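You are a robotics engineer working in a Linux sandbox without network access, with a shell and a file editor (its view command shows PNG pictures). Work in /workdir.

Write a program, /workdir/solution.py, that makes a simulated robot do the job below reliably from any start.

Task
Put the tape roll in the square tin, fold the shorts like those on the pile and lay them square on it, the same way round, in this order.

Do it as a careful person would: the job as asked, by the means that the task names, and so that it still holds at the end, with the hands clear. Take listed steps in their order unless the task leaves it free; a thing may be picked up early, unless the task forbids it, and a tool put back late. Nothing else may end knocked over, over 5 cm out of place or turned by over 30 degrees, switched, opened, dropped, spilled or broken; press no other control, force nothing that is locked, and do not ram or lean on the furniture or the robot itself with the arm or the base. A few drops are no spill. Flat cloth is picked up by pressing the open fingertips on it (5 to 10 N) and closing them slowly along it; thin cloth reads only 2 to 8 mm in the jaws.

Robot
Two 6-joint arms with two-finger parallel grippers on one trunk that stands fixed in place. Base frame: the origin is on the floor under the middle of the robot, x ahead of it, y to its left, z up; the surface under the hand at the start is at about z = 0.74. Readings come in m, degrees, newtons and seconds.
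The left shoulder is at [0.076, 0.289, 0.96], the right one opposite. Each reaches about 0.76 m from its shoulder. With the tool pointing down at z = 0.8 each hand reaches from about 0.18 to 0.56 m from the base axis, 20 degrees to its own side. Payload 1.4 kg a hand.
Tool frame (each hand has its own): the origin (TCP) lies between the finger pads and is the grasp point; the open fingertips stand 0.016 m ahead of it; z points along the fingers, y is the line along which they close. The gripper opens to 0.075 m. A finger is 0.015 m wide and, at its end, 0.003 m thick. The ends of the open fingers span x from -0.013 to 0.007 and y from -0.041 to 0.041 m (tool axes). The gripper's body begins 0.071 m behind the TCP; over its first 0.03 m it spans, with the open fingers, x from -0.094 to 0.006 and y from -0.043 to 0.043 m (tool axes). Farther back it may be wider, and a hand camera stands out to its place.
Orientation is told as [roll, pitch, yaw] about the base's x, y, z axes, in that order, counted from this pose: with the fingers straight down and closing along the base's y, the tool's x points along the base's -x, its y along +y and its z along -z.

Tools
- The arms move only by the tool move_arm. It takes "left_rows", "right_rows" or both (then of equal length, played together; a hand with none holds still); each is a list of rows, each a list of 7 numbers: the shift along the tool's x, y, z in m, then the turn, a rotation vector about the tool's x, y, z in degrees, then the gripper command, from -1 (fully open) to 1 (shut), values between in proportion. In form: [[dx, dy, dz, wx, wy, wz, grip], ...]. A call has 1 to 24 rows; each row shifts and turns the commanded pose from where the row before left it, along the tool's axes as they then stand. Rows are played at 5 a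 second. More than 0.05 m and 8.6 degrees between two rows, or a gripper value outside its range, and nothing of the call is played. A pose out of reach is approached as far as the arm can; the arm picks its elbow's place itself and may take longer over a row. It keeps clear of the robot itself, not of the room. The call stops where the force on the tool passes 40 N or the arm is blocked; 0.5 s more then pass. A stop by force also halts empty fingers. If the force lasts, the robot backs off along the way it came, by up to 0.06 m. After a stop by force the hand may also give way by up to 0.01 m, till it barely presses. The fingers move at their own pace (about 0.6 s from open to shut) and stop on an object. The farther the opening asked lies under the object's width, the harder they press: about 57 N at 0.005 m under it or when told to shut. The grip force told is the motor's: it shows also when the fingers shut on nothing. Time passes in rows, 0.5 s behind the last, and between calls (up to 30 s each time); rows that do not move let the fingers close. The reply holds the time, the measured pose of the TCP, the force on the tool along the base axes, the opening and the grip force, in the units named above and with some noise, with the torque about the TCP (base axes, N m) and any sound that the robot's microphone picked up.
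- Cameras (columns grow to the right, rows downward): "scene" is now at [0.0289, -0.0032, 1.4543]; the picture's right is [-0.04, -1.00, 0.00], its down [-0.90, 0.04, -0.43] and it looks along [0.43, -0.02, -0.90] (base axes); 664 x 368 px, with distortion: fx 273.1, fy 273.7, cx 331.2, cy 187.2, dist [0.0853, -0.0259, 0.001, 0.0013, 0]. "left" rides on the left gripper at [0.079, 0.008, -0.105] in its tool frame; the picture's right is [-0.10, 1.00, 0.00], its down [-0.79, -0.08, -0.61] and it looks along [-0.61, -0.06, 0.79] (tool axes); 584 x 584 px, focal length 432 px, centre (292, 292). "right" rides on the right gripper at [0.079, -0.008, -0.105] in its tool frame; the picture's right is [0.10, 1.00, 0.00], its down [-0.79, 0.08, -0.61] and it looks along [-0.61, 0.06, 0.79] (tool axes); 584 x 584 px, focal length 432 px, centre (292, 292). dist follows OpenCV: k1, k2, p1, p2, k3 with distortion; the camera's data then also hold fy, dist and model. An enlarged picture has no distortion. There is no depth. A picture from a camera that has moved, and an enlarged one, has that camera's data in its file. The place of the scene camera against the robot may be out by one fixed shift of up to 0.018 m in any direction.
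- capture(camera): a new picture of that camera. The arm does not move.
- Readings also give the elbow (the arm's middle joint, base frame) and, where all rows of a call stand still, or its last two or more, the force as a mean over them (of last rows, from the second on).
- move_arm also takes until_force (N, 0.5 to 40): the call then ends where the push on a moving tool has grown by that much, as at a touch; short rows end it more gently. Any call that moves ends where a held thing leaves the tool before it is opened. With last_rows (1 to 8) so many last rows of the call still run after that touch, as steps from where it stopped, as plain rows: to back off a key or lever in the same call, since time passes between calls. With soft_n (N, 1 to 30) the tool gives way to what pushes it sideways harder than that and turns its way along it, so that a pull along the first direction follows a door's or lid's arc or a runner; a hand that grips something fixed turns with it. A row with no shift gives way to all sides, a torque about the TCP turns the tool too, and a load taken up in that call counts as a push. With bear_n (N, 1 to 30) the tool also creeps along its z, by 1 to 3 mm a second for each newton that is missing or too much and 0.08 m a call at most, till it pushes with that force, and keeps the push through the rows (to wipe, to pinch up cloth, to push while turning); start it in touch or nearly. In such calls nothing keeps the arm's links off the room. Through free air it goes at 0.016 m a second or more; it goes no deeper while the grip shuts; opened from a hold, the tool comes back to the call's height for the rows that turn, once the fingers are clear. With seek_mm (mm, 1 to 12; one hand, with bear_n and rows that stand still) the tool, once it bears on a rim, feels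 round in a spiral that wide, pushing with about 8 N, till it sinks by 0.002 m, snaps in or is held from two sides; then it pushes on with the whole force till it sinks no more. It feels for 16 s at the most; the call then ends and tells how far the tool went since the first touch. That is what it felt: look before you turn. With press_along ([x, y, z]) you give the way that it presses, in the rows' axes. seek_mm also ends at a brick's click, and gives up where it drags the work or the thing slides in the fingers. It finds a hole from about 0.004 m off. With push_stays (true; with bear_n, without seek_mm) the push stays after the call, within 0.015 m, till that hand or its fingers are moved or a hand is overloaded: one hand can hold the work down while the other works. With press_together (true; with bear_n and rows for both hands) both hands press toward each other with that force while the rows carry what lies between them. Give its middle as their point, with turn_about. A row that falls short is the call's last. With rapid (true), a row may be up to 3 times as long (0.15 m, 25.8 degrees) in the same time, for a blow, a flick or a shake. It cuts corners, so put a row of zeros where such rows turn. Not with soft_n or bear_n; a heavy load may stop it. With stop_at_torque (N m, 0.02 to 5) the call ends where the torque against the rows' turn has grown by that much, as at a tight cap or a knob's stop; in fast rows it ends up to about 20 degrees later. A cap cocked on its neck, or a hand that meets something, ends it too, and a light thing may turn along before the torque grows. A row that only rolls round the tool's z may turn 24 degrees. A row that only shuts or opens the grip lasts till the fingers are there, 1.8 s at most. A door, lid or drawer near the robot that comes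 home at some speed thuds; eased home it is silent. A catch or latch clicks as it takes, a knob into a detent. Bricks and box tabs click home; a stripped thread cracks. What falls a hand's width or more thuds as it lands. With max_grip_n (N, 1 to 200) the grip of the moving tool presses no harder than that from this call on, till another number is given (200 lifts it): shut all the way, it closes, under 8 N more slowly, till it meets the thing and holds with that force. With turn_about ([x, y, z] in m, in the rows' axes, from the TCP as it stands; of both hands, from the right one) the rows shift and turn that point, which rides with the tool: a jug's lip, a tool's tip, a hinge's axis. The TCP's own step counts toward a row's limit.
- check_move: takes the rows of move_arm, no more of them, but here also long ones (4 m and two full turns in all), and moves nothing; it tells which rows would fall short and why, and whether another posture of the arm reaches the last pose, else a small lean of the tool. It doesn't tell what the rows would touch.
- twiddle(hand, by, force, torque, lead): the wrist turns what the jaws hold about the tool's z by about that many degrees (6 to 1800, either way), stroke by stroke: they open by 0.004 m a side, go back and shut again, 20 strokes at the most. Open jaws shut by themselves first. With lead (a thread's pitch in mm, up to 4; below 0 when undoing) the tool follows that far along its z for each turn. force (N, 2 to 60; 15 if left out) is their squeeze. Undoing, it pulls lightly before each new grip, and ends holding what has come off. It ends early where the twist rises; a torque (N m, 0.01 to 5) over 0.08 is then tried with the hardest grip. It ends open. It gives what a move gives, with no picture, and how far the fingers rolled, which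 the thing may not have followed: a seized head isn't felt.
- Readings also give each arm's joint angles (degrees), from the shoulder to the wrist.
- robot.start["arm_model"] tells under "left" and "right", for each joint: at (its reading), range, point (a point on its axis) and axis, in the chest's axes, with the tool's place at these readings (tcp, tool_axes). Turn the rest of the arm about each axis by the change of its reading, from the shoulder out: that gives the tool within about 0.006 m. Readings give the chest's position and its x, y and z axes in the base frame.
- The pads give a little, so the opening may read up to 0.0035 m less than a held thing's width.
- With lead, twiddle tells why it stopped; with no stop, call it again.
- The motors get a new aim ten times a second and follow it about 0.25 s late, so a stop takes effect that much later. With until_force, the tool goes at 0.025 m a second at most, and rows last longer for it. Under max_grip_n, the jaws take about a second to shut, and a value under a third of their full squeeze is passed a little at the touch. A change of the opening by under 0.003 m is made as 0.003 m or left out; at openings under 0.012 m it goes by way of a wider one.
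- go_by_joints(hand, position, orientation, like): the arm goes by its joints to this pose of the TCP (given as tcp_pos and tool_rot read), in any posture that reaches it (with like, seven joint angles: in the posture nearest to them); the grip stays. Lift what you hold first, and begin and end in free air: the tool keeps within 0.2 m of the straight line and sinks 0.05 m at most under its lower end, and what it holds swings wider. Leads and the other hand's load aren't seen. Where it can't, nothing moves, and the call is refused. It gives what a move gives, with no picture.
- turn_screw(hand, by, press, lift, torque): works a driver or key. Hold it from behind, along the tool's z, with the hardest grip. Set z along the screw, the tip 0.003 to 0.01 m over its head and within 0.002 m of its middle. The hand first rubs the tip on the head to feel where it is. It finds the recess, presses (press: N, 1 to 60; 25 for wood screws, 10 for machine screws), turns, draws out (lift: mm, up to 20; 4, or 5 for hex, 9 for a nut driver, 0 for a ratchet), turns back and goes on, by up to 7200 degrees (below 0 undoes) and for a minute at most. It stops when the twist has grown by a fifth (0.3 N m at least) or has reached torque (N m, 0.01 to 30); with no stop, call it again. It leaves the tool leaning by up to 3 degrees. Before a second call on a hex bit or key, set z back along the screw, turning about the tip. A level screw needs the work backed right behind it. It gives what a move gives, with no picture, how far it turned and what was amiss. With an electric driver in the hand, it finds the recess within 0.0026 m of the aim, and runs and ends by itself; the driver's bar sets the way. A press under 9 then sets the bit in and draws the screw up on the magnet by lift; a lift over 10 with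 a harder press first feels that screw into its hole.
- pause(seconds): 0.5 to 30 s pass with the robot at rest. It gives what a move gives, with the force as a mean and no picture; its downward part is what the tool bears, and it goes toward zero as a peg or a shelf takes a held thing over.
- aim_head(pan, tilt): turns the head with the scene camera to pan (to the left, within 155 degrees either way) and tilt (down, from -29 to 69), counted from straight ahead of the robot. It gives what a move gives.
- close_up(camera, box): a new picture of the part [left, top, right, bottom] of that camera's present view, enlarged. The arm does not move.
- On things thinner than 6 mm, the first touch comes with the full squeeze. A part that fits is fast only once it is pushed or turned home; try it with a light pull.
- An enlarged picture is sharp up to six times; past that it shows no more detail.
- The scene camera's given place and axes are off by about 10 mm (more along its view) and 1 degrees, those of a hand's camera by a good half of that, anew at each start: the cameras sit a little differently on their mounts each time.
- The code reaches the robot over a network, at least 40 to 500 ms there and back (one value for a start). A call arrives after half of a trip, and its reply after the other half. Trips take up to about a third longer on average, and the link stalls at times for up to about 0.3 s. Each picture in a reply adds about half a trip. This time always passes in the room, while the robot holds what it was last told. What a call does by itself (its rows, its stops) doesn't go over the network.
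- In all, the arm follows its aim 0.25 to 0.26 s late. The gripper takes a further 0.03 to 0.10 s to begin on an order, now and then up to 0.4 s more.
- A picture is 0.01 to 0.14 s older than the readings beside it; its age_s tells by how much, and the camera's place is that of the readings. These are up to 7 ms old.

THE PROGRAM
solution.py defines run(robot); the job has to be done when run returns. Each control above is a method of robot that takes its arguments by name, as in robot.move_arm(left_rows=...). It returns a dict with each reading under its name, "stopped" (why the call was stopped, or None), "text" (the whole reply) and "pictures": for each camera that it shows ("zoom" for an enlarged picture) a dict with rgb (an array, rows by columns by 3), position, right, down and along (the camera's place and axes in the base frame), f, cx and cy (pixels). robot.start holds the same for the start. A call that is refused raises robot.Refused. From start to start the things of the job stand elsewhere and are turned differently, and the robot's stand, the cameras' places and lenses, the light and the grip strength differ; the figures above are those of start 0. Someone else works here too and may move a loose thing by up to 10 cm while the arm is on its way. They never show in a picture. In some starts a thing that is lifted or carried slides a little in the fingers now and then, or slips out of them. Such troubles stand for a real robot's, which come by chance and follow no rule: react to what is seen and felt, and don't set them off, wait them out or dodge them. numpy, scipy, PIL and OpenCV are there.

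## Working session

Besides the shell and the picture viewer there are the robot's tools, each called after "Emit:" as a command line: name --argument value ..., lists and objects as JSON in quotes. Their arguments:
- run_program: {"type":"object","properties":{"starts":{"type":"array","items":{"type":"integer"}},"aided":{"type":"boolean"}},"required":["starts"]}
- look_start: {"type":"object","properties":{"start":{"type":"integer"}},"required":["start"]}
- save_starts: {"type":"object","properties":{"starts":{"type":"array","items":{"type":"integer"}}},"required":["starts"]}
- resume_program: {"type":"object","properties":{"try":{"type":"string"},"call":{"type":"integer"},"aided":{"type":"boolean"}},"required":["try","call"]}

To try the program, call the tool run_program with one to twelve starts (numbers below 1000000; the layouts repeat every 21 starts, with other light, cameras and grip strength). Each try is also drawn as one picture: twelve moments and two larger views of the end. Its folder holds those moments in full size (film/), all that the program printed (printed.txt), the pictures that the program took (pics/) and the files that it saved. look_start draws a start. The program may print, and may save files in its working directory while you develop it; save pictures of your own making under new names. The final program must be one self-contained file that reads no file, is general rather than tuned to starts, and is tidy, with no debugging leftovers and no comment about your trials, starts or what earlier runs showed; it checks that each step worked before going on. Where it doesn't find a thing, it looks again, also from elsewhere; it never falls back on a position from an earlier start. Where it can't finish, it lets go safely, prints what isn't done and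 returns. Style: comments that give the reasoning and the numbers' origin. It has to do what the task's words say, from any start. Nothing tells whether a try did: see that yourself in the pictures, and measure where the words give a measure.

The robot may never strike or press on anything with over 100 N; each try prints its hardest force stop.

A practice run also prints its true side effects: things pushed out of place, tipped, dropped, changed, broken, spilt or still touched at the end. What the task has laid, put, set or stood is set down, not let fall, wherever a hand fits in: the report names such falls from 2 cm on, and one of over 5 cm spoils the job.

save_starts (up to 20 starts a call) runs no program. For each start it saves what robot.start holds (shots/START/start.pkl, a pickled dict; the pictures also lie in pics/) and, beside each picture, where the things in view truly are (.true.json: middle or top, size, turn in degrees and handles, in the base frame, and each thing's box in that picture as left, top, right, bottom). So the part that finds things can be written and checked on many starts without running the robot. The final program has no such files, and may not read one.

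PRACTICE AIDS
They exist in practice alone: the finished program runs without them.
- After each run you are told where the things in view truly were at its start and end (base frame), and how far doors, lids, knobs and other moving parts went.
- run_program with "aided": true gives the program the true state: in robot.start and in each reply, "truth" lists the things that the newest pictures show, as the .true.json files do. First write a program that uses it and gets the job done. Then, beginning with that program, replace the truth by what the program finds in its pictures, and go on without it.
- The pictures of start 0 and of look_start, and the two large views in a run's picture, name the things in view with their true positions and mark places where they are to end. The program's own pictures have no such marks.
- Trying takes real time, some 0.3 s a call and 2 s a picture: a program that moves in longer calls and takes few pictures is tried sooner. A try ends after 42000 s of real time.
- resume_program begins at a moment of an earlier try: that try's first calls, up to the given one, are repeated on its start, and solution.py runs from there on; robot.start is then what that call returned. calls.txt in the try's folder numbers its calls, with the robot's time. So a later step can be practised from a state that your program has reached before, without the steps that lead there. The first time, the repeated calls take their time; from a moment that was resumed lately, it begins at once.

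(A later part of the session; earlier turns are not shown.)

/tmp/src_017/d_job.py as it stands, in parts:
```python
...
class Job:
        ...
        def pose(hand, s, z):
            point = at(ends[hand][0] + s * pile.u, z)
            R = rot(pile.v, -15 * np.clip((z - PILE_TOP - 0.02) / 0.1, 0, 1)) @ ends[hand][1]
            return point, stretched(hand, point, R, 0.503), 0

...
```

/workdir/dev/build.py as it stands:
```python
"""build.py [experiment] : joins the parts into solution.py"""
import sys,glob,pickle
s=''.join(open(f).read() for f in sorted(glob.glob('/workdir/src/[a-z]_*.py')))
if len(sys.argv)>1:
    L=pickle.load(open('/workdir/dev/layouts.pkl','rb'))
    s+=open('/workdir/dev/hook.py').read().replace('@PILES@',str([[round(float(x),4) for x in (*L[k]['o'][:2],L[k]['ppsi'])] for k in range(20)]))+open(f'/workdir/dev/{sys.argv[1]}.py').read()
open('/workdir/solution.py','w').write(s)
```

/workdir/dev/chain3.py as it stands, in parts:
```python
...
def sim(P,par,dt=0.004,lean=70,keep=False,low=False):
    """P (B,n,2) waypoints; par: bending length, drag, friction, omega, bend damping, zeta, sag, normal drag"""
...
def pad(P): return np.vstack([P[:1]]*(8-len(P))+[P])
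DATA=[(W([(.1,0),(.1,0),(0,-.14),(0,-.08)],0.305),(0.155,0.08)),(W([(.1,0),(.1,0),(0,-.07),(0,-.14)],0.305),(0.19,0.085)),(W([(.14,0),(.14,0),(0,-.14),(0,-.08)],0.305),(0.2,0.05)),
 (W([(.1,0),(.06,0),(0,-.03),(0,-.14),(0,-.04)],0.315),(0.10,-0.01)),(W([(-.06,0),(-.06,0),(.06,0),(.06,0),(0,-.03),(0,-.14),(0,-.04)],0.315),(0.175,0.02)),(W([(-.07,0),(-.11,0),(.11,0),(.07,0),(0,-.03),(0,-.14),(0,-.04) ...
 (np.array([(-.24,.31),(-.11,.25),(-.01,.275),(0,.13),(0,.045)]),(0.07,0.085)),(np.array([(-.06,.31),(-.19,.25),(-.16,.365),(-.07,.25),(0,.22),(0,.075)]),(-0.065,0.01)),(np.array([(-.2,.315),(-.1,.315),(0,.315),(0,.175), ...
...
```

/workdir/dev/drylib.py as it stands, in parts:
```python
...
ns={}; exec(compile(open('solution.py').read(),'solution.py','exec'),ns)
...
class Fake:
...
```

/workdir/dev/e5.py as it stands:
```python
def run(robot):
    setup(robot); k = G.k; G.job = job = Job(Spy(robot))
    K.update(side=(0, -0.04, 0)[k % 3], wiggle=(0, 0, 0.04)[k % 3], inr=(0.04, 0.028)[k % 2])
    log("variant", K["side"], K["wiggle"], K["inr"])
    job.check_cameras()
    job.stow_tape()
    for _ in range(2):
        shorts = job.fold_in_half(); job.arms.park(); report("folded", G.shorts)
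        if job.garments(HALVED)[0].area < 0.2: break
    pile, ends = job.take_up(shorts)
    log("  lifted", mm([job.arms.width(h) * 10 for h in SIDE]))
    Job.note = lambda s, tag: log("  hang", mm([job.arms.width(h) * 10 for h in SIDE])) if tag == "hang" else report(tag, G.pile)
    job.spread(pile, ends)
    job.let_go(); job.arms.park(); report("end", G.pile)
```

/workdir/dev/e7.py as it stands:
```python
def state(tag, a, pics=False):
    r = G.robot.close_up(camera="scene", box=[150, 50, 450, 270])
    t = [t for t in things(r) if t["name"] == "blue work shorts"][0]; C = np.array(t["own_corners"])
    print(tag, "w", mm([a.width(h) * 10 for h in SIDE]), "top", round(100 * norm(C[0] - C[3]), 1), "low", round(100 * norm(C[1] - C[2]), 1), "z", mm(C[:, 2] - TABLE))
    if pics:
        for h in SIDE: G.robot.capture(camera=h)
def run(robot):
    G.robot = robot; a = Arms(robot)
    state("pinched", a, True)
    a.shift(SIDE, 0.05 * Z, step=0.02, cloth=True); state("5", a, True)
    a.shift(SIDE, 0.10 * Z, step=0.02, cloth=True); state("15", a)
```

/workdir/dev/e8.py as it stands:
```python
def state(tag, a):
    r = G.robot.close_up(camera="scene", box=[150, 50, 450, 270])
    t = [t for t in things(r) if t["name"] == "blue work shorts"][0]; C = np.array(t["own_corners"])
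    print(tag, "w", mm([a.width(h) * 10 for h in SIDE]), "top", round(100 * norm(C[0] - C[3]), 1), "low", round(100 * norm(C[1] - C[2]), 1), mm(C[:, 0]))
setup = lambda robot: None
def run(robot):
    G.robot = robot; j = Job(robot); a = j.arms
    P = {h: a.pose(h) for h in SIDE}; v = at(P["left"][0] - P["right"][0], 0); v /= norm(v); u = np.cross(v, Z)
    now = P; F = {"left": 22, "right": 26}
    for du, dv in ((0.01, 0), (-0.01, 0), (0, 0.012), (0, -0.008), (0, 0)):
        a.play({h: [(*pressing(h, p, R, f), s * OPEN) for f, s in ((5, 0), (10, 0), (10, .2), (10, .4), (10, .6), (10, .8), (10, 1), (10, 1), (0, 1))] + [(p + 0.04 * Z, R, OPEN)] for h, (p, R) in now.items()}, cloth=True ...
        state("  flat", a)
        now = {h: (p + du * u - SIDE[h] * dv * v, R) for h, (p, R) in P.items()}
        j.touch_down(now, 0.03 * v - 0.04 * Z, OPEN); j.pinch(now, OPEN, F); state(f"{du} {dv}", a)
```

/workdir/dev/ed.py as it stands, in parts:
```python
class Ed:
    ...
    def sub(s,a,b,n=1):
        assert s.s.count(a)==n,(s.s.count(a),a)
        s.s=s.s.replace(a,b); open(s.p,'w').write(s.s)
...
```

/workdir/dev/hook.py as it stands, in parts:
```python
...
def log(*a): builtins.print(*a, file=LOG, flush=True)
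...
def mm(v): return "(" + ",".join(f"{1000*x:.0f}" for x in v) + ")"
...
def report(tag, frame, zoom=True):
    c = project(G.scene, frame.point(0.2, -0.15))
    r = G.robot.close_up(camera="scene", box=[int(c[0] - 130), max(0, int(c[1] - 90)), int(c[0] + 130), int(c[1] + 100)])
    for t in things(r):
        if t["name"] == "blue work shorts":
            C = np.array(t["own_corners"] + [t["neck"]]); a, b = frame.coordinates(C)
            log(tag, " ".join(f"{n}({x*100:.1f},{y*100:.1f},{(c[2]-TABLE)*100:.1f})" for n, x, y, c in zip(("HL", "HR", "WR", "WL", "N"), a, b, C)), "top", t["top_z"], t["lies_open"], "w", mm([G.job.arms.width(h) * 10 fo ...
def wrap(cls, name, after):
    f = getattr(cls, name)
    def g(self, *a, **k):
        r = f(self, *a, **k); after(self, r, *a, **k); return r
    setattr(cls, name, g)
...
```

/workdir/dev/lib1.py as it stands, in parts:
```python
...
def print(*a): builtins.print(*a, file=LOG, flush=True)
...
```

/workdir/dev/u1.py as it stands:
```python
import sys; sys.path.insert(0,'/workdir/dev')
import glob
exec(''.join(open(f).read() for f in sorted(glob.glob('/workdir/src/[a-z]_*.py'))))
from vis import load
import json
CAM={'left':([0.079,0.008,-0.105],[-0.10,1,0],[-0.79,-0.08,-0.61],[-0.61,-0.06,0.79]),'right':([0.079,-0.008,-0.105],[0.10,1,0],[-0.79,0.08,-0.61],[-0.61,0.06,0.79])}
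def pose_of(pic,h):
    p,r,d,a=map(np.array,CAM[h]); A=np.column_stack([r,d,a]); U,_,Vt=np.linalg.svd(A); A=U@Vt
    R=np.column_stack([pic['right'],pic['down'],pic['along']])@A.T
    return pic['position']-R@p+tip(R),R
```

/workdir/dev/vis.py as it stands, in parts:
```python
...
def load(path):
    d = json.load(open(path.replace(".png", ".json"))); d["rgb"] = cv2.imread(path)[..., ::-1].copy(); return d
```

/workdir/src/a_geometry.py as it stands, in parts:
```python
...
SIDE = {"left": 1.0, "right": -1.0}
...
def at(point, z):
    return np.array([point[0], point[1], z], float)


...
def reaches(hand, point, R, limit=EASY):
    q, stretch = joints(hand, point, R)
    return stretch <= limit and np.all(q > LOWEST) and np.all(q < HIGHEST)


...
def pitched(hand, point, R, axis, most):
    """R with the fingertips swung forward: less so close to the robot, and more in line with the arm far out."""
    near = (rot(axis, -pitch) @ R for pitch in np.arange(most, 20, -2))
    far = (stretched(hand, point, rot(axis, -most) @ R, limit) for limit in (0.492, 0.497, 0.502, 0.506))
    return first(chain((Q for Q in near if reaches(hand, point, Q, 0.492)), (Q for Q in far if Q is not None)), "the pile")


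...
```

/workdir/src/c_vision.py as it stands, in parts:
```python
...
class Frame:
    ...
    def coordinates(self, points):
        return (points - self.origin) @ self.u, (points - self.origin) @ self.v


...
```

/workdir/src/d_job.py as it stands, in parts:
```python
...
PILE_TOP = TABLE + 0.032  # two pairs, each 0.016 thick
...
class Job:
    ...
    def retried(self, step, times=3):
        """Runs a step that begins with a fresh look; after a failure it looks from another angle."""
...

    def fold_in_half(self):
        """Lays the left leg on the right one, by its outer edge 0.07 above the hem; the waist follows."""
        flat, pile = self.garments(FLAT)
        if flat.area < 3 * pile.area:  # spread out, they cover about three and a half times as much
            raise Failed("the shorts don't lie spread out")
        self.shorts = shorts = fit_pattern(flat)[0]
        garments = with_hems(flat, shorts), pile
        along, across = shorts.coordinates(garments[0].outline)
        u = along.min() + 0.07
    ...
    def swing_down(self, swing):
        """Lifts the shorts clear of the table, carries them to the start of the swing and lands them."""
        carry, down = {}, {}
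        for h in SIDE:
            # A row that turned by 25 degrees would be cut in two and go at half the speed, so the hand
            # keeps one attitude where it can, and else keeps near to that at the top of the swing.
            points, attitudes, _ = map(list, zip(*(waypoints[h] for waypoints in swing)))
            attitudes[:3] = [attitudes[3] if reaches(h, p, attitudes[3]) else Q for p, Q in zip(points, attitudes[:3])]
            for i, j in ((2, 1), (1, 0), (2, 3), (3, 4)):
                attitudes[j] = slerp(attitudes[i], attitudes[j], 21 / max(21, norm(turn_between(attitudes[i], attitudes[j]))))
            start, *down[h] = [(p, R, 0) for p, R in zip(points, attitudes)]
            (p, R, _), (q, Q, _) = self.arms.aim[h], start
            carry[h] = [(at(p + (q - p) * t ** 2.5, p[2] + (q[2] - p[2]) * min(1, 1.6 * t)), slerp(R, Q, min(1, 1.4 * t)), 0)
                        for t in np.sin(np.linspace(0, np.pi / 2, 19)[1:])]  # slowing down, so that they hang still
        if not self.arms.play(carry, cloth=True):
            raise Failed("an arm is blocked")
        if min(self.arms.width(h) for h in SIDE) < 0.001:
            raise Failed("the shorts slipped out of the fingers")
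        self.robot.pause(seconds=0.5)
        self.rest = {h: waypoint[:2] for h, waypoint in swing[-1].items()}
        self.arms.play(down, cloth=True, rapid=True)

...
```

```bash
cd /workdir && for f in chain.py chain2.py chain3.py; do echo "#### $f"; cat dev/$f | cut -c1-220; done; grep -n -A14 "VARIANTS\|variants" dev/e7.py dev/e8.py dev/e5.py| cut -c1-200 | head -70
```

```text
#### chain.py
import numpy as np, cv2
def sim(rowsets,L=0.26,h0=0.30,damp=1.0,N=13,dt=0.002,T=2.4):
    B=len(rowsets); l=L/N; x=np.zeros((B,N+1,2)); x[:,:,1]=h0-l*np.arange(N+1); v=np.zeros_like(x); hand=x[:,0].copy(); out=[]
    ts=np.arange(0,T,dt); aims=np.zeros((B,len(ts),2))
    for b,rows in enumerate(rowsets):
        c=np.vstack([[0,0],np.cumsum(rows,0)])+[0,h0]
        for j in (0,1): aims[b,:,j]=np.interp(ts,0.2*np.arange(len(c)),c[:,j])
    w=np.ones(N+1); w[0]=0
    for k,t in enumerate(ts):
        hand+= (aims[:,k]-hand)*dt/0.07
        v[:,:,1]-=9.81*dt; v*=1-damp*dt; p=x+v*dt; p[:,0]=hand
        bend=p[:,:-2]+p[:,2:]-2*p[:,1:-1]; f=0.01*bend; p[:,1:-1]+=2*f; p[:,:-2]-=f; p[:,2:]-=f; p[:,0]=hand
        for it in range(12):
            for s in (0,1):
                i=np.arange(s,N,2); d=p[:,i+1]-p[:,i]; n=np.linalg.norm(d,axis=-1,keepdims=True); c=d*(1-l/n)/(w[i]+w[i+1])[None,:,None]
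                p[:,i]+=c*w[i][None,:,None]; p[:,i+1]-=c*w[i+1][None,:,None]
        pen=np.maximum(0,-p[:,:,1]); p[:,:,1]+=pen; p[:,:,0]-=np.clip(p[:,:,0]-x[:,:,0],-pen,pen)
        v=(p-x)/dt; x=p
        if k%50==0: out.append(x.copy())
    return np.array(out)
if __name__=='__main__':
    S=[[(.1,0),(.1,0),(0,-.14),(0,-.08)],[(.08,0),(.08,0),(0,-.07),(0,-.02)],[(-.06,0),(-.06,0),(.06,0),(.06,0),(0,-.1),(0,-.03)],
       [(-.08,0),(-.08,0),(.08,0),(.08,0),(0,-.1),(0,-.06)],[(-.07,0),(-.11,0),(.11,0),(.07,0),(0,-.14),(0,-.04)],[(-.07,0),(-.11,0),(.11,0),(.07,-.03),(0,-.14),(0,-.02)]]
    ims=[]
    for damp in (0.5,2.5):
        o=sim(S,damp=damp); row=[]
        for b,rows in enumerate(S):
            im=np.full((200,260,3),255,np.uint8); e=np.sum(rows,0)[0]
            for k in range(len(o)):
                P=((o[k,b]-[e,0])*[450,-450]+[140,180]).astype(np.int32); cv2.polylines(im,[P],False,(255-10*k,0,10*k),1,cv2.LINE_AA)
            cv2.putText(im,f"{o[-1,b,-1,0]-e:.3f}",(3,14),0,0.5,(0,0,0)); row.append(im)
        ims.append(np.hstack(row))
    cv2.imwrite('m0.png',np.vstack(ims))
#### chain2.py
import numpy as np, cv2
l=0.0205; NW,NL=12,8
def sim(rows,h0,par,T=None,dt=0.004,lean=70,keep=False):
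    """rows (B,n,2); h0 (B,); par (B,5): bending length, drag, friction, lag, bend damping"""
    rows=np.asarray(rows,float); B=len(rows); c,drag,mu,lag,bd=[par[:,i,None] for i in range(5)]
    T=T or 0.2*rows.shape[1]+0.5; pre=0.8; ts=np.arange(-pre,T,dt); C=np.concatenate([np.zeros((B,1)),np.cumsum(rows[...,0]+1j*rows[...,1],1)],1)+1j*np.asarray(h0)[:,None]
    d0=np.sin(np.radians(lean))-1j*np.cos(np.radians(lean)); hand=C[:,:1].copy()
    X=[hand+np.r_[-l*d0,0,np.cumsum(l*np.exp(1j*np.radians(-90+lean*0.55**np.arange(1,n+1))))][None] for n in (NW,NL)]; V=[0*x for x in X]
    k=9.81*c**3/l**4*dt*dt; out=[]
    for it,t in enumerate(ts):
        u=np.clip(t/0.2,0,C.shape[1]-1.001); i=int(u); hand+=(C[:,i:i+1]*(1-u+i)+C[:,i+1:i+2]*(u-i)-hand)*dt/lag
        P=[]
        for x,v in zip(X,V):
            v=(v-9.81j*dt)*(1-(drag if t>0 else 10)*dt); y=x+bd*v; f=k*(y[:,:-2]+y[:,2:]-2*y[:,1:-1]); f/=1+8*k*(1+bd/dt)
            p=x+v*dt; p[:,1:-1]+=2*f; p[:,:-2]-=f; p[:,2:]-=f; P.append(p)
        for n in range(8):
            for p in P:
                for s in (1,2):
                    p[:,:1]=hand-l*d0; p[:,1:2]=hand
                    a,b=p[:,s:-1:2],p[:,s+1::2]; d=b-a; e=d*(1-l/abs(d))*0.75
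                    if s==1: e[:,0]*=4/3
                    a+=e; b-=e
            if n==3:
                w,g=P; nrm=1j*(w[:,2:NL+2]-w[:,1:NL+1])/l; pen=np.maximum(0,((g[:,2:]-w[:,2:NL+2])*nrm.conj()).real)*nrm/2; g[:,2:]-=pen; w[:,2:NL+2]+=pen
        for j,(p,x) in enumerate(zip(P,X)):
            pen=np.maximum(0,-p.imag); p+=1j*pen-np.clip((p-x).real,-mu*pen,mu*pen); V[j]=(p-x)/dt
        X=P
        if keep and it%25==0 and t>=0: out.append([x.copy() for x in X])
    return out if keep else np.c_[X[0][:,-1].real,X[1][:,-1].real]-C[:,-1:].real
Z2=[(0,0)]*2
DATA=[(Z2+[(.1,0),(.1,0),(0,-.14),(0,-.08),(0,0)],0.295,(0.155,0.08)),(Z2+[(.1,0),(.1,0),(0,-.07),(0,-.14),(0,0)],0.295,(0.19,0.085)),(Z2+[(.14,0),(.14,0),(0,-.14),(0,-.08),(0,0)],0.295,(0.2,0.04)),
 (Z2+[(.1,0),(.06,0),(0,-.03),(0,-.14),(0,-.04)],0.30,(0.10,-0.015)),([(-.06,0),(-.06,0),(.06,0),(.06,0),(0,-.03),(0,-.14),(0,-.04)],0.30,(0.175,0.015)),([(-.07,0),(-.11,0),(.11,0),(.07,0),(0,-.03),(0,-.14),(0,-.04)],0.3
if __name__=='__main__':
    rng=np.random.default_rng(0); n=400; par=rng.uniform([0.01,0,0.5,0.02,0],[0.035,1.5,1.5,0.12,0.03],(n,5))
    r=sim(np.repeat([d[0] for d in DATA],n,0),np.repeat([d[1] for d in DATA],n),np.tile(par,(6,1))).reshape(6,n,2)
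    e=np.sqrt(((r-np.array([d[2] for d in DATA])[:,None])**2).mean((0,2))); o=np.argsort(e)
    for i in o[:8]: print(e[i].round(3),par[i].round(3),r[:,i].round(2).tolist())
    np.save('/workdir/dev/par.npy',par[o[:8]])
#### chain3.py
import numpy as np
l=0.0205; NW,NL=13,9
def sim(P,par,dt=0.004,lean=70,keep=False,low=False):
    """P (B,n,2) waypoints; par: bending length, drag, friction, omega, bend damping, zeta, sag, normal drag"""
    P=np.asarray(P,float); c,drag,mu,om,bd,ze,sag,nd=[par[:,i,None] for i in range(8)]
    ts=np.arange(-0.6,0.2*P.shape[1]+0.3,dt); C=P[...,0]+1j*(P[...,1]-sag)
    d0=np.sin(np.radians(lean))-1j*np.cos(np.radians(lean)); hand=C[:,:1].copy(); hv=0*hand
    X=[hand+np.r_[-l*d0,0,np.cumsum(l*np.exp(1j*np.radians(-90+lean*0.55**np.arange(1,n+1))))][None] for n in (NW,NL)]; V=[0*x for x in X]
    k=9.81*c**3/l**4*dt*dt; out=[]; lo=np.ones(len(P))
    for it,t in enumerate(ts):
        u=np.clip(t/0.2,0,C.shape[1]-1.001); i=int(u); hv+=(om**2*(C[:,i:i+1]*(1-u+i)+C[:,i+1:i+2]*(u-i)-hand)-2*ze*om*hv)*dt; hand+=hv*dt
        Q=[]
        for x,v in zip(X,V):
            n=1j*np.gradient(x,axis=1)/l; vn=(v*n.conj()).real
            v=(v-9.81j*dt-nd*dt*vn*abs(vn)*n)*(1-(drag if t>0 else 10)*dt); y=x+bd*v; f=k*(y[:,:-2]+y[:,2:]-2*y[:,1:-1]); f/=1+8*k*(1+bd/dt)
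            p=x+v*dt; p[:,1:-1]+=2*f; p[:,:-2]-=f; p[:,2:]-=f; Q.append(p)
        for n in range(8):
            for p in Q:
                for s in (1,2):
                    p[:,:1]=hand-l*d0; p[:,1:2]=hand
                    a,b=p[:,s:-1:2],p[:,s+1::2]; d=b-a; e=d*(1-l/abs(d))*0.75
                    if s==1: e[:,0]*=4/3
                    a+=e; b-=e
            if n==3:
                w,g=Q; nrm=1j*(w[:,2:NL+2]-w[:,1:NL+1])/l; pen=np.maximum(0,((g[:,2:]-w[:,2:NL+2])*nrm.conj()).real)*nrm/2; g[:,2:]-=pen; w[:,2:NL+2]+=pen
        for j,(p,x) in enumerate(zip(Q,X)):
            pen=np.maximum(0,-p.imag); p+=1j*pen-np.clip((p-x).real,-mu*pen,mu*pen); V[j]=(p-x)/dt
        X=Q; e=X[0][:,-1]; lo=np.where(e.real<0.02,np.minimum(lo,e.imag),lo)
        if keep and it%25==0 and t>=0: out.append([x.copy() for x in X])
    r=np.c_[X[0][:,-1].real,X[1][:,-1].real]
    return out if keep else (r,lo) if low else r
def W(rows,h): P=np.vstack([[0,h],[0,h]+np.cumsum(rows,0)]); P[:,0]-=P[-1,0]; return P
def pad(P): return np.vstack([P[:1]]*(8-len(P))+[P])
DATA=[(W([(.1,0),(.1,0),(0,-.14),(0,-.08)],0.305),(0.155,0.08)),(W([(.1,0),(.1,0),(0,-.07),(0,-.14)],0.305),(0.19,0.085)),(W([(.14,0),(.14,0),(0,-.14),(0,-.08)],0.305),(0.2,0.05)),
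 (W([(.1,0),(.06,0),(0,-.03),(0,-.14),(0,-.04)],0.315),(0.10,-0.01)),(W([(-.06,0),(-.06,0),(.06,0),(.06,0),(0,-.03),(0,-.14),(0,-.04)],0.315),(0.175,0.02)),(W([(-.07,0),(-.11,0),(.11,0),(.07,0),(0,-.03),(0,-.14),(0,-.04)
 (np.array([(-.24,.31),(-.11,.25),(-.01,.275),(0,.13),(0,.045)]),(0.07,0.085)),(np.array([(-.06,.31),(-.19,.25),(-.16,.365),(-.07,.25),(0,.22),(0,.075)]),(-0.065,0.01)),(np.array([(-.2,.315),(-.1,.315),(0,.315),(0,.175),
if __name__=='__main__':
    import sys; rng=np.random.default_rng(int(sys.argv[1])); n=150; lo,hi=np.array([[0.01,0,0.5,10,0,0.3,0,0],[0.04,1.5,3,35,0.04,1.2,0.03,3]]); m=len(DATA); mu=(lo+hi)/2; sd=(hi-lo)/3
    for it in range(18):
        par=np.clip(mu+sd*rng.normal(size=(n,8)),lo,hi)
        r=sim(np.repeat([pad(d[0]) for d in DATA],n,0),np.tile(par,(m,1))).reshape(m,n,2)
        e=np.sqrt(((r-np.array([d[1] for d in DATA])[:,None])**2).mean((0,2))); o=np.argsort(e); mu=par[o[:15]].mean(0); sd=0.6*par[o[:15]].std(0)+0.4*sd
    for i in o[:2]: print(e[i].round(3),par[i].round(3).tolist(),(r[:,i]*100).round().astype(int).tolist())
    np.save(f'/workdir/dev/par{sys.argv[1]}.npy',par[o[:8]])
```

```bash
cd /workdir && python dev/build.py && python dev/dry4.py 031 2>&1 | cut -c1-200; nproc; python -c "import mujoco; print(mujoco.__version__)"; python -c "import numba; print(numba.__version__)"; which gcc g++ cc
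```

```text
runs/031_start172 4
   l [ 9 27 -28 1 -9 1] [ 5 27 -51 14 -5 0] [ 0 5 12 -7 1 0] [ 0 15 -8 1 0 0] [412, 505, 491, 501] [0, 10, 10, 8]
   r [ 2 35 -11 -25 -2 1] [ 1 20 -35 15 -1 0] [ 0 11 19 -30 0 0] [ 0 18 0 -10 0 0] [277, 393, 332, 333] [0, 0, 0, 7]
runs/031_start174 6
   l [ 14 12 -10 -2 -14 0] [ 11 18 -33 3 -15 1] [-2 3 12 -4 6 -1] [-1 14 -8 3 2 -2] [456, 505, 491, 501] [0, 13, 13, 10]
   r [ 13 24 -27 10 -5 -2] [ 8 17 -37 8 -8 11] [ -1 10 7 -4 6 -10] [ 1 11 6 -12 -7 0] [413, 490, 478, 468] [10, 2, 7, 7]
runs/031_start177 9
   l [ 14 6 1 -10 -13 5] [ 13 3 -1 -19 -25 13] [ -6 8 0 9 18 -11] [ -4 8 6 -5 3 -11] [488, 490, 491, 482] [0, 20, 20, 9]
   r [ 18 22 -20 8 -8 -5] [ 10 17 -39 22 -6 3] [ -2 2 29 -29 2 -3] [ -1 9 17 -21 -8 -1] [351, 456, 381, 325] [13, 5, 0, 9]
runs/031_start180 12
   l [ 7 28 -29 0 -7 1] [ 4 29 -51 8 -3 0] [ 0 3 12 -2 0 0] [ 0 14 -8 6 0 -2] [411, 505, 491, 501] [0, 13, 13, 12]
   r [ -5 35 -9 -26 5 -1] [ -2 20 -34 14 2 0] [ 0 11 20 -31 0 0] [ 0 19 1 -12 0 1] [268, 384, 319, 317] [0, 0, 0, 7]
runs/031_start181 13
   l [ 14 5 -1 -3 -10 2] [ 13 2 -1 -16 -24 10] [-4 9 1 5 14 -8] [-1 12 -1 -1 2 -9] [490, 491, 490, 491] [4, 17, 17, 9]
   r [ 15 20 -20 5 -8 0] [ 9 17 -36 9 -8 10] [ -1 6 14 -5 5 -12] [ 1 7 15 -19 -9 1] [413, 488, 464, 430] [9, 1, 8, 8]
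runs/031_start189 0
   l [ 14 18 -18 0 -14 1] [ 10 23 -41 5 -13 2] [-2 3 12 -2 5 -1] [ 1 14 -4 -4 -4 2] [437, 505, 491, 496] [0, 14, 14, 7]
   r [ 14 27 -20 -7 -8 5] [ 7 19 -39 15 -6 6] [ 0 6 23 -29 0 0] [ 0 15 -1 -4 -2 -4] [365, 465, 411, 414] [7, 0, 0, 7]
runs/031_start190 1
   l [ 13 20 -19 -2 -13 3] [ 11 18 -26 -11 -19 8] [-4 6 0 12 12 -6] [ 0 12 -1 -3 0 -5] [443, 491, 491, 491] [0, 20, 20, 9]
   r [ 13 26 -9 -25 -11 11] [ 5 20 -38 15 -5 3] [ 0 5 25 -30 0 0] [ 0 14 4 -9 -1 -3] [336, 445, 377, 364] [0, 0, 0, 7]
runs/031_start191 2
   l [ 15 14 -9 -7 -15 5] [ 10 15 -30 8 -12 6] [ -1 4 18 -15 3 -4] [ 0 11 5 -10 -2 -5] [432, 490, 459, 449] [0, 7, 7, 7]
   r [ 19 31 -19 -4 -11 -1] [ 9 16 -29 6 -8 8] [ 0 9 22 -31 0 0] [ 0 17 2 -9 -2 -5] [297, 393, 322, 314] [13, 0, 0, 7]
runs/031_start192 3
   l [ 14 16 -16 0 -14 1] [ 10 22 -39 5 -13 2] [-2 3 12 -3 5 -1] [-1 14 -8 4 2 -3] [442, 505, 491, 501] [0, 13, 13, 10]
   r [ 15 27 -22 1 -8 0] [ 8 18 -37 14 -6 7] [ 0 6 23 -29 0 0] [ 1 15 0 -4 -3 -5] [357, 456, 399, 400] [10, 1, 0, 7]
runs/031_start198 9
   l [ 14 7 -2 -6 -12 3] [ 13 1 0 -18 -23 13] [ -5 8 2 4 15 -11] [ -3 7 12 -12 1 -9] [491, 490, 487, 466] [2, 17, 17, 7]
   r [ 18 21 -18 3 -9 -1] [ 10 17 -38 23 -6 2] [ -2 2 29 -29 2 -3] [ -1 9 17 -21 -8 -1] [350, 455, 380, 324] [11, 5, 0, 10]
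runs/031_start204 15
   l [ 14 11 -8 -3 -14 1] [ 11 16 -32 6 -13 1] [-1 5 13 -7 3 -1] [ 2 14 -4 -3 -8 4] [458, 505, 491, 496] [0, 10, 10, 9]
   r [ 19 20 -16 3 -10 -2] [ 10 16 -37 25 -5 0] [ 0 7 22 -29 0 0] [ 2 14 6 -14 -9 -1] [331, 440, 380, 363] [12, 7, 0, 8]
runs/031_start207 18
   l [ 14 16 -16 -1 -14 1] [ 10 20 -39 8 -12 1] [-1 4 13 -6 3 -1] [ 2 15 -4 -5 -6 4] [443, 505, 491, 496] [0, 11, 11, 8]
   r [ 14 26 -23 1 -7 1] [ 8 23 -46 19 -6 6] [ 0 1 31 -32 0 0] [ 1 13 1 -3 -3 -5] [394, 493, 435, 433] [9, 1, 0, 7]
2
3.10.0Traceback (most recent call last):
  File "<string>", line 1, in <module>
    import numba; print(numba.__version__)
    ^^^^^^^^^^^^
ModuleNotFoundError: No module named 'numba'
which: no gcc in (/usr/local/sbin:/usr/local/bin:/usr/sbin:/usr/bin:/sbin:/bin)
which: no g++ in (/usr/local/sbin:/usr/local/bin:/usr/sbin:/usr/bin:/sbin:/bin)
which: no cc in (/usr/local/sbin:/usr/local/bin:/usr/sbin:/usr/bin:/sbin:/bin)
```

```bash
cd /workdir && python - <<'E'
import glob,re
for d in sorted(glob.glob('runs/03[01]_start*')):
    C=[l.split() for l in open(d+'/calls.txt') if l[0].isdigit()]
    t=[float(c[1]) for c in C]; n=[c[3] for c in C]
    cap=[t[i]-t[i-1] for i in range(1,len(t)) if n[i]=='capture' and n[i-1]=='move_arm']
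    import numpy as np
    print(d[5:],open(d+'/log.txt').read().split()[1],'cap %.2f'%np.median(cap),[(round(t[i]-t[i-1],1),round(t[i+1]-t[i],1)) for i in range(2,len(t)-1) if n[i]=='pause'])
E
cat dev/e7.py | head -60; cat dev/e8.py | head -50
```

```text
030_start168 0 cap 0.10 [(1.1, 1.4), (1.0, 1.6), (1.1, 1.4), (1.0, 1.5)]
030_start171 3 cap 0.30 [(1.3, 1.8), (1.3, 1.8), (1.3, 1.6), (1.3, 1.7)]
030_start172 4 cap 0.10 [(1.1, 1.6), (1.1, 1.8), (1.1, 1.5), (1.1, 1.9)]
030_start174 6 cap 0.20 [(1.2, 2.1), (1.3, 1.7), (1.2, 1.8), (1.2, 1.8)]
030_start176 8 cap 0.10 [(1.1, 1.4), (1.0, 1.5), (1.1, 1.5), (1.1, 1.5)]
030_start177 9 cap 0.40 []
030_start178 10 cap 0.30 [(1.4, 1.6), (1.3, 1.7), (1.3, 2.0), (1.4, 1.6)]
030_start180 12 cap 0.10 [(1.1, 1.6), (1.2, 1.6), (1.2, 1.6), (1.2, 1.7)]
030_start181 13 cap 0.30 []
030_start182 14 cap 0.10 [(1.1, 1.5), (1.2, 1.7), (1.2, 1.6), (1.2, 1.5)]
030_start184 16 cap 0.10 [(1.1, 1.5), (1.2, 1.7), (1.2, 1.4), (1.1, 1.5)]
030_start187 19 cap 0.10 [(1.1, 1.6), (1.2, 1.5), (1.1, 1.8), (1.1, 1.8)]
031_start172 4 cap 0.10 [(1.1, 1.6)]
031_start174 6 cap 0.20 [(1.2, 1.8)]
031_start177 9 cap 0.40 [(1.3, 1.7)]
031_start180 12 cap 0.20 [(1.1, 2.0), (1.2, 1.6), (1.1, 1.7), (1.1, 1.8)]
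031_start181 13 cap 0.30 [(1.4, 1.6)]
031_start189 0 cap 0.20 [(1.3, 1.5)]
031_start190 1 cap 0.40 [(1.4, 1.7)]
031_start191 2 cap 0.10 [(1.1, 1.4)]
031_start192 3 cap 0.10 [(1.1, 1.5)]
031_start198 9 cap 0.10 [(1.1, 1.7)]
031_start204 15 cap 0.20 [(1.3, 1.6)]
031_start207 18 cap 0.20 [(1.3, 1.5)]
def state(tag, a, pics=False):
    r = G.robot.close_up(camera="scene", box=[150, 50, 450, 270])
    t = [t for t in things(r) if t["name"] == "blue work shorts"][0]; C = np.array(t["own_corners"])
    print(tag, "w", mm([a.width(h) * 10 for h in SIDE]), "top", round(100 * norm(C[0] - C[3]), 1), "low", round(100 * norm(C[1] - C[2]), 1), "z", mm(C[:, 2] - TABLE))
    if pics:
        for h in SIDE: G.robot.capture(camera=h)
def run(robot):
    G.robot = robot; a = Arms(robot)
    state("pinched", a, True)
    a.shift(SIDE, 0.05 * Z, step=0.02, cloth=True); state("5", a, True)
    a.shift(SIDE, 0.10 * Z, step=0.02, cloth=True); state("15", a)
def state(tag, a):
    r = G.robot.close_up(camera="scene", box=[150, 50, 450, 270])
    t = [t for t in things(r) if t["name"] == "blue work shorts"][0]; C = np.array(t["own_corners"])
    print(tag, "w", mm([a.width(h) * 10 for h in SIDE]), "top", round(100 * norm(C[0] - C[3]), 1), "low", round(100 * norm(C[1] - C[2]), 1), mm(C[:, 0]))
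setup = lambda robot: None
def run(robot):
    G.robot = robot; j = Job(robot); a = j.arms
    P = {h: a.pose(h) for h in SIDE}; v = at(P["left"][0] - P["right"][0], 0); v /= norm(v); u = np.cross(v, Z)
    now = P; F = {"left": 22, "right": 26}
    for du, dv in ((0.01, 0), (-0.01, 0), (0, 0.012), (0, -0.008), (0, 0)):
        a.play({h: [(*pressing(h, p, R, f), s * OPEN) for f, s in ((5, 0), (10, 0), (10, .2), (10, .4), (10, .6), (10, .8), (10, 1), (10, 1), (0, 1))] + [(p + 0.04 * Z, R, OPEN)] for h, (p, R) in now.items()}, cloth=True)
        state("  flat", a)
        now = {h: (p + du * u - SIDE[h] * dv * v, R) for h, (p, R) in P.items()}
        j.touch_down(now, 0.03 * v - 0.04 * Z, OPEN); j.pinch(now, OPEN, F); state(f"{du} {dv}", a)
```

```bash
cd /workdir && cat dev/opt4.py | cut -c1-260; cd dev; python - <<'E'
import numpy as np
from chain3 import *
par=np.vstack([np.load('par1.npy')[:2],np.load('par2.npy')[:2]]); print(par.round(3))
for d in DATA:
    r=sim([pad(d[0])]*4,par); print(d[1],(r*100).round().astype(int).tolist())
V=[[(-0.238,0.335),(-0.105,0.29),(0,0.345),(0,0.205),(0,0.07)],[(-0.22,0.32),(-0.09,0.28),(0,0.32),(0,0.175),(0,0.05)],
[(-0.12,0.335),(-0.18,0.32),(-0.238,0.335),(-0.105,0.29),(0,0.345),(0,0.205),(0,0.07)],[(-0.03,0.335),(-0.13,0.30),(-0.238,0.335),(-0.105,0.29),(0,0.345),(0,0.205),(0,0.07)],
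[(-0.30,0.33),(-0.17,0.30),(-0.04,0.33),(0,0.195),(0,0.06)],[(-0.29,0.32),(-0.145,0.31),(0,0.32),(0,0.19),(0,0.06)]]
for v in V:
    r=sim([pad(np.array(v))]*4,par); print((r*100).round().astype(int).tolist())
E
```

```text
import sys, numpy as np
sys.path.insert(0,'/workdir/dev'); from chain3 import *
rng=np.random.default_rng(1); m=24
lo,hi=np.array([[0.026,0.3,1,12,0.003,0.45,-0.005,0.5],[0.04,0.8,2.3,30,0.01,0.8,0.035,1.5]]); par=lo+(hi-lo)*np.array([rng.permutation(m) for _ in range(8)]).T/(m-1)
def ev(P):
    r,l=sim(np.repeat(P,m,0),np.tile(par,(len(P),1)),low=True); return r.reshape(len(P),m,2),l.reshape(len(P),m)
def show(P):
    r,l=ev(np.array([P])); print(np.round(P,3).tolist(),np.sort(r[0,:,0]*100).round().astype(int)[[0,1,2,3,5,8,12,20]],np.sort(r[0,:,1]*100).round().astype(int)[[0,2,12]],l.min().round(3),flush=True)
if sys.argv[1]=='x':
  for P in ([(-0.22, 0.32), (-0.09, 0.28), (0, 0.32), (0, 0.175), (0, 0.05)],[(-0.25, 0.32), (-0.11, 0.28), (0, 0.32), (0, 0.175), (0, 0.05)],[(-0.22,0.335),(-0.09,0.295),(0,0.335),(0,0.19),(0,0.07)],[(-0.22,0.34),(-0.09,0.3),(0,0.345),(0,0.2),(0,0.07)],[(-0.2
  sys.exit()
rng=np.random.default_rng(int(sys.argv[1])); B=60; mu=np.array([(-0.23,0.335),(-0.1,0.295),(0,0.335),(0,0.19),(0,0.07)]); sd=np.full((5,2),0.02)
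for it in range(16):
    P=mu+sd*rng.normal(size=(B,5,2)); P[:,4]=0,0.07; P[:,3,0]=0; P[...,0]=P[...,0].clip(-0.24,0); P[:,0,1]=P[:,0,1].clip(0.32,0.35)
    for i in (3,2,1,0):
        d=P[:,i]-P[:,i+1]; P[:,i]=P[:,i+1]+d*np.minimum(1,0.145/np.linalg.norm(d,axis=1,keepdims=True))
    r,l=ev(P); s=(0.7*r[...,0]+0.3*r[...,1]-2*np.maximum(0,0.005-l)).mean(1); o=np.argsort(-s)[:10]; mu=P[o].mean(0); sd=0.6*P[o].std(0)+0.4*sd
show(mu)
[[3.9000e-02 3.2200e-01 2.2900e+00 3.5000e+01 4.0000e-03 6.9600e-01
  2.0000e-03 8.2100e-01]
 [4.0000e-02 3.3600e-01 2.3890e+00 3.4768e+01 3.0000e-03 7.6200e-01
  1.0000e-03 7.7500e-01]
 [3.9000e-02 2.8000e-01 2.3770e+00 3.1566e+01 3.0000e-03 7.1500e-01
  1.0000e-03 8.8200e-01]
 [4.0000e-02 2.8700e-01 2.3190e+00 3.3716e+01 2.0000e-03 7.1600e-01
  0.0000e+00 9.6700e-01]]
(0.155, 0.08) [[7, 10], [6, 10], [7, 10], [7, 10]]
(0.19, 0.085) [[19, 8], [19, 8], [19, 8], [19, 8]]
(0.2, 0.05) [[11, 11], [11, 11], [11, 11], [11, 11]]
(0.1, -0.01) [[7, 2], [16, 4], [8, 5], [16, 4]]
(0.175, 0.02) [[19, 7], [19, 7], [19, 7], [17, 7]]
(0.21, 0.03) [[19, 8], [19, 8], [19, 7], [19, 7]]
(0.07, 0.085) [[13, 12], [11, 12], [11, 12], [12, 12]]
(-0.065, 0.01) [[0, 8], [0, 8], [0, 8], [0, 8]]
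(0.17, 0.07) [[9, 10], [8, 10], [9, 10], [9, 10]]
[[20, 10], [20, 10], [20, 10], [20, 9]]
[[21, 10], [21, 10], [21, 10], [21, 10]]
[[21, 11], [21, 11], [22, 11], [21, 11]]
[[21, 11], [22, 11], [22, 11], [22, 11]]
[[19, 10], [19, 10], [17, 10], [16, 10]]
[[21, 11], [21, 11], [21, 11], [21, 10]]
```

```bash
cd /workdir && python - <<'E'
exec(open('dev/ed.py').read())
e=Ed('src/d_job.py')
e.sub("""            attitudes[:3] = [attitudes[3] if reaches(h, p, attitudes[3]) else Q for p, Q in zip(points, attitudes[:3])]
            for i, j in ((2, 1), (1, 0), (2, 3), (3, 4)):
""","""            attitudes[:-2] = [attitudes[-2] if reaches(h, p, attitudes[-2]) else Q for p, Q in zip(points, attitudes[:-2])]
            for i, j in chain(pairwise(range(len(swing))[-3::-1]), pairwise((-3, -2, -1))):
""")
E
cat dev/ed.py; cat > dev/e10.py <<'E'
def pile_of(): return G.pile if G.k is not None else G.seen
wrap(Job, "fold_in_half", lambda s, r: G.k is None or report("folded", G.shorts))
Job.stow_tape = lambda s: None
B_ = [(-0.22,0.32),(-0.09,0.28),(0,0.32),(0,0.175),(0,0.065)]
A_ = [(-0.238,0.335),(-0.105,0.29),(0,0.345),(0,0.205),(0,0.07)]
VARS = dict(A=A_, B=B_, C=[(-0.10,0.32),(-0.16,0.31)]+B_, D=[(-0.03,0.32),(-0.125,0.30)]+B_,
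 E=[(-0.28,0.32),(-0.135,0.30),(0,0.31),(0,0.17),(0,0.065)],
 F=[(-0.24,0.32),(-0.11,0.265),(0,0.29),(0,0.15),(0,0.065)],
 G=[(-0.05,0.32),(-0.14,0.30),(-0.24,0.29),(-0.11,0.25),(0,0.29),(0,0.15),(0,0.065)],
 H=[(-0.05,0.32),(-0.14,0.30),(-0.23,0.32),(-0.10,0.28),(0,0.30),(0,0.21),(0,0.07)],
 I=[(-0.23,0.32),(-0.10,0.28),(0,0.30),(0,0.21),(0,0.07)],
 J=[(-0.05,0.32),(-0.15,0.30),(-0.26,0.32),(-0.13,0.29),(-0.02,0.31),(0,0.17),(0,0.065)],
 K=[(-0.30,0.32),(-0.255,0.32),(-0.12,0.28),(0,0.32),(0,0.18),(0,0.065)],
 L=[(-0.05,0.335),(-0.14,0.31)]+A_)
def lay_on_pile(self):
    pile, ends = self.retried(self.take_up)
    offsets = {h: -self.misread[h][0] for h in SIDE}
    def poses(ahead, height, aside=0.0):
        points = {h: p + ahead * pile.u + aside * pile.v + height * Z + offsets[h] for h, (p, _) in ends.items()}
        pitch = np.interp(height, [0.02, 0.12], [55, 70])
        return {h: (p, pitched(h, p, ends[h][1], pile.v, pitch), 0) for h, p in points.items()}
    def landing(S, most):
        for far in np.arange(most, -0.1, -0.005):
            with suppress(Failed):
                return far, [poses(ahead + far, up) for ahead, up in S]
    rng = np.random.default_rng(int(abs(offsets["left"][0]) * 1e6))
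    for most in (0.07, 0.035):
        for name in rng.permutation(list(VARS)):
            far, swing = landing(VARS[name], most); log("variant", name, most, round(far, 3))
            self.swing_down(swing)
            P = {h: self.arms.pose(h)[0] + self.misread[h][0] for h in SIDE}
            log("hands", *[mm([*pile.coordinates(at(p, 0)), p[2] - PILE_TOP]) for p in P.values()])
            report("mid", pile_of())
Job.lay_on_pile = lay_on_pile
E
python dev/build.py && python dev/dry2.py "0,0,0" 0 12 9 && python dev/build.py e10 && cat dev/dry2.py
```

```text
class Ed:
    def __init__(s,p): s.p=p; s.s=open(p).read()
    def sub(s,a,b,n=1):
        assert s.s.count(a)==n,(s.s.count(a),a)
        s.s=s.s.replace(a,b); open(s.p,'w').write(s.s)
    def between(s,a,b,new):
        i=s.s.index(a); j=s.s.index(b,i); s.s=s.s[:i]+new+s.s[j:]; open(s.p,'w').write(s.s)
0 t 108 calls 50 0  
12 t 104 calls 50 0  
9 t 110 calls 50 0  
"""dry run of solution.py with a perfect robot and faked hand vision"""
import sys, json, pickle, glob, numpy as np, cv2
ns={}; exec(compile(open('solution.py').read(),'solution.py','exec'),ns)
from scipy.spatial.transform import Rotation as Rot
def balls(h,p,R):
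    g=ns; q,_=g['joints'](h,p+g['tip'](R),R); out,ac=g['axes'](q[0]); up,fo,li=(g['rot'](ac,-r)@out for r in (90-q[1],103.76-q[1]-q[2],90-q[1]-q[2]-q[3]))
    S=g['base'](h)+0.02*out; E=S+0.264*up; W=E+0.2522*fo; V=W+0.074*li; t=np.linspace(0,1,8)[:,None]; T=lambda x,z:p+R@[x,0,z]
    return [(n,a+t*(b-a),r) for n,a,b,r in (('up',S,E,.045),('fore',E,W,.035),('wr',W,V,.04),('j6',V,T(-.044,-.11),.035),('body',T(-.075,-.085),T(-.01,-.085),.025),('cam',T(0,-.1),T(.079,-.105),.015))]
def gap(A,B): return min((round(float(np.linalg.norm(a[:,None]-b,axis=2).min()-r-s),3),n,m) for n,a,r in balls('left',*A) for m,b,s in balls('right',*B))
class Fake:
    class Refused(Exception): pass
    def __init__(s,k):
        s.start=pickle.load(open(f'shots/{k}/start.pkl','rb')); s.start['truth']=json.load(open(f'shots/{k}/pics/000_scene.true.json'))['things']
        s.start['pictures']['scene']=pickle.load(open(f'runs/013_start{k}/data.pkl','rb'))['park','scene']['pic'] if k>7 else pickle.load(open(f'runs/003_start{k+21}/views.pkl','rb'))['scene']['pictures']['scene']
        s.r=dict(s.start); s.t=0; s.n=0; s.bad=[]; s.gaps={}
        s.P={h:(np.array(s.r[h+'_tcp_pos']),Rot.from_euler('xyz',s.r[h+'_tool_rot'],degrees=True).as_matrix()@ns['DOWN']) for h in ('left','right')}
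    def move_arm(s,left_rows=None,right_rows=None,rapid=False,**kw):
        k=3 if rapid else 1; s.r=dict(s.r); s.n+=1; tr={h:[s.P[h]]*24 for h in s.P}
        for h,rows in (('left',left_rows),('right',right_rows)):
            if not rows: continue
            assert len(rows)<=24; p,R=s.P[h]
            for i,r in enumerate(rows):
                assert np.linalg.norm(r[:3])<=0.05*k and np.linalg.norm(r[3:6])<=8.6*k and -1<=r[6]<=1,r
                p=p+R@r[:3]; R=R@Rot.from_rotvec(r[3:6],degrees=True).as_matrix()
                tr[h][i]=(p,R); q,L=ns['joints'](h,p+ns['tip'](R),R)
                if L>0.514 or (abs(q[3:])>[88,88,118]).any():
                    import traceback; s.bad.append((h[0],[f.name for f in traceback.extract_stack() if f.name not in ('g','play','move_arm','run','<module>')][-3:],round(L,3),q[3:].round()))
            s.P[h]=(p,R); s.r[h+'_tcp_pos']=list(p); s.r[h+'_tool_rot']=list(Rot.from_matrix(R@ns['DOWN']).as_euler('xyz',degrees=True)); n=len(rows)
            if kw.get('max_grip_n'): s.tape=kw['max_grip_n']<100
            s.r[h+'_width']=max(0.049 if s.__dict__.get('tape') else 0.014,(1-rows[-1][6])*0.0375)
        import traceback; w='/'.join([f.name for f in traceback.extract_stack() if f.name not in ('g','play','move_arm','run','<module>')][:2])
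        s.gaps[w]=min([s.gaps.get(w,(1,))]+[gap(tr['left'][i],tr['right'][i])+(i,n) for i in range(n)])
        s.t+=0.2*n+0.8; s.r['time']=s.t
        return s.r
    def __getattr__(s,n): return lambda **kw: s.r
J=ns['Job']; ns['notch']=lambda *a:99; ns['locate']=lambda pic,p,R,g,**k:(p+SH*(not k),R); ns['mount_error']=lambda *a:np.zeros(3); J.centre_over=lambda s,f,w:True; J.waist_offset=lambda s,p:0.0; J.check_stack=lambda s,p:s.arms.park()
ft=ns['find_tape']; pt=J.place_tape; pi=J.pinch
def place(s,tin): pt(s,tin); ns['find_tape']=lambda pic,**k: tin[0]
def pinch(s,poses,*a,**k):
    r=pi(s,poses,*a,**k); pic=F.r['pictures']['scene']
    if not F.__dict__.get('half'):
        F.half=True; f=ns['fit_pattern'](max(ns['cloths'](pic,0.003,0.007),key=lambda c:c.area))[0]; pic['rgb']=pic['rgb'].copy()
        cv2.fillPoly(pic['rgb'],[ns['project'](pic,[f.point(a,b) for a,b in ((0.05,0.005),(0.05,0.4),(-0.55,0.4),(-0.55,0.005))]).astype(np.int32)],(150,145,125))
    return r
J.place_tape=place; J.pinch=pinch
for k in sys.argv[2:] or range(20):
    SH=np.array(eval(sys.argv[1])); ns['find_tape']=ft; F=Fake(int(k)); ns['run'](F); print(k,'t',round(F.t),'calls',F.n,len(F.bad),{str(b[:2]):b[2:] for b in F.bad} or '',{k:v for k,v in F.gaps.items() if v[0]<0.045} or '')
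```

```bash
cd /workdir && cat > dev/dry7.py <<'E'
"""dry run of a throw experiment: row counts"""
exec(open('dev/drylib.py').read())
class G: k=None
out=[]
ns.update(G=G,wrap=lambda *a:None,log=lambda *a:a[0]=='variant' and out.append(f'{a[1]}{a[3]}'),mm=lambda v:'',report=lambda *a:None)
G.seen=None
exec(open(f'dev/{sys.argv[1]}.py').read(),ns)
sd=J.swing_down
def swing(s,sw):
    ma=F.move_arm
    def m(**k):
        if k.get('rapid') and len(k['left_rows'])!=len(sw)-1: out.append('SPLIT')
        return ma(**k)
    F.move_arm=m; sd(s,sw); F.move_arm=ma
J.swing_down=swing
for k in sys.argv[2:]:
    out.clear(); SH=np.zeros(3); ns['find_tape']=ft; F=Fake(int(k)); ns['run'](F); print(k,round(F.t),len(F.bad),*out,{k:v for k,v in F.gaps.items() if v[0]<0.045} or '')
E
python dev/build.py && python dev/dry7.py e10 12 0 6 19 4 && python dev/build.py e10
```

```text
12 214 0 J0.065 C0.065 H0.07 E0.065 F0.065 L0.06 A0.06 D0.065 G0.065 K0.065 I0.07 B0.065 K0.035 J0.035 F0.035 E0.035 C0.035 H0.035 G0.035 B0.035 D0.035 L0.035 I0.035 A0.035 
0 216 0 J0.07 C0.07 H0.07 E0.07 F0.07 L0.07 A0.07 D0.07 G0.07 K0.07 I0.07 B0.07 K0.035 J0.035 F0.035 E0.035 C0.035 H0.035 G0.035 B0.035 D0.035 L0.035 I0.035 A0.035 {'lay_on_pile/swing': (0.016, 'wr', 'up', 17, 18)}
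6 216 0 J0.07 C0.07 H0.07 E0.07 F0.07 L0.07 A0.07 D0.07 G0.07 K0.07 I0.07 B0.07 K0.035 J0.035 F0.035 E0.035 C0.035 H0.035 G0.035 B0.035 D0.035 L0.035 I0.035 A0.035 {'lay_on_pile/swing': (-0.015, 'wr', 'up', 17, 18)}
19 214 0 J0.07 C0.07 H0.07 E0.07 F0.07 L0.07 A0.07 D0.07 G0.07 K0.07 I0.07 B0.07 K0.035 J0.035 F0.035 E0.035 C0.035 H0.035 G0.035 B0.035 D0.035 L0.035 I0.035 A0.035 
4 215 0 J0.07 C0.07 H0.07 E0.07 F0.07 L0.07 A0.07 D0.07 G0.07 K0.07 I0.07 B0.07 K0.035 J0.035 F0.035 E0.035 C0.035 H0.035 G0.035 B0.035 D0.035 L0.035 I0.035 A0.035 
```

```bash
cd /workdir && python - <<'E'
exec(open('dev/ed.py').read())
e=Ed('dev/e10.py')
e.sub("for most in (0.07, 0.035):","side = pile.origin[1] < -0.12\n    for most in (0.09, 0.07) if side else (0.07, 0.035):")
e.sub("list(VARS)):","[v for v in VARS if not (side and v in 'KE')]):")
E
python dev/build.py e10
```

```text
(no output)
```

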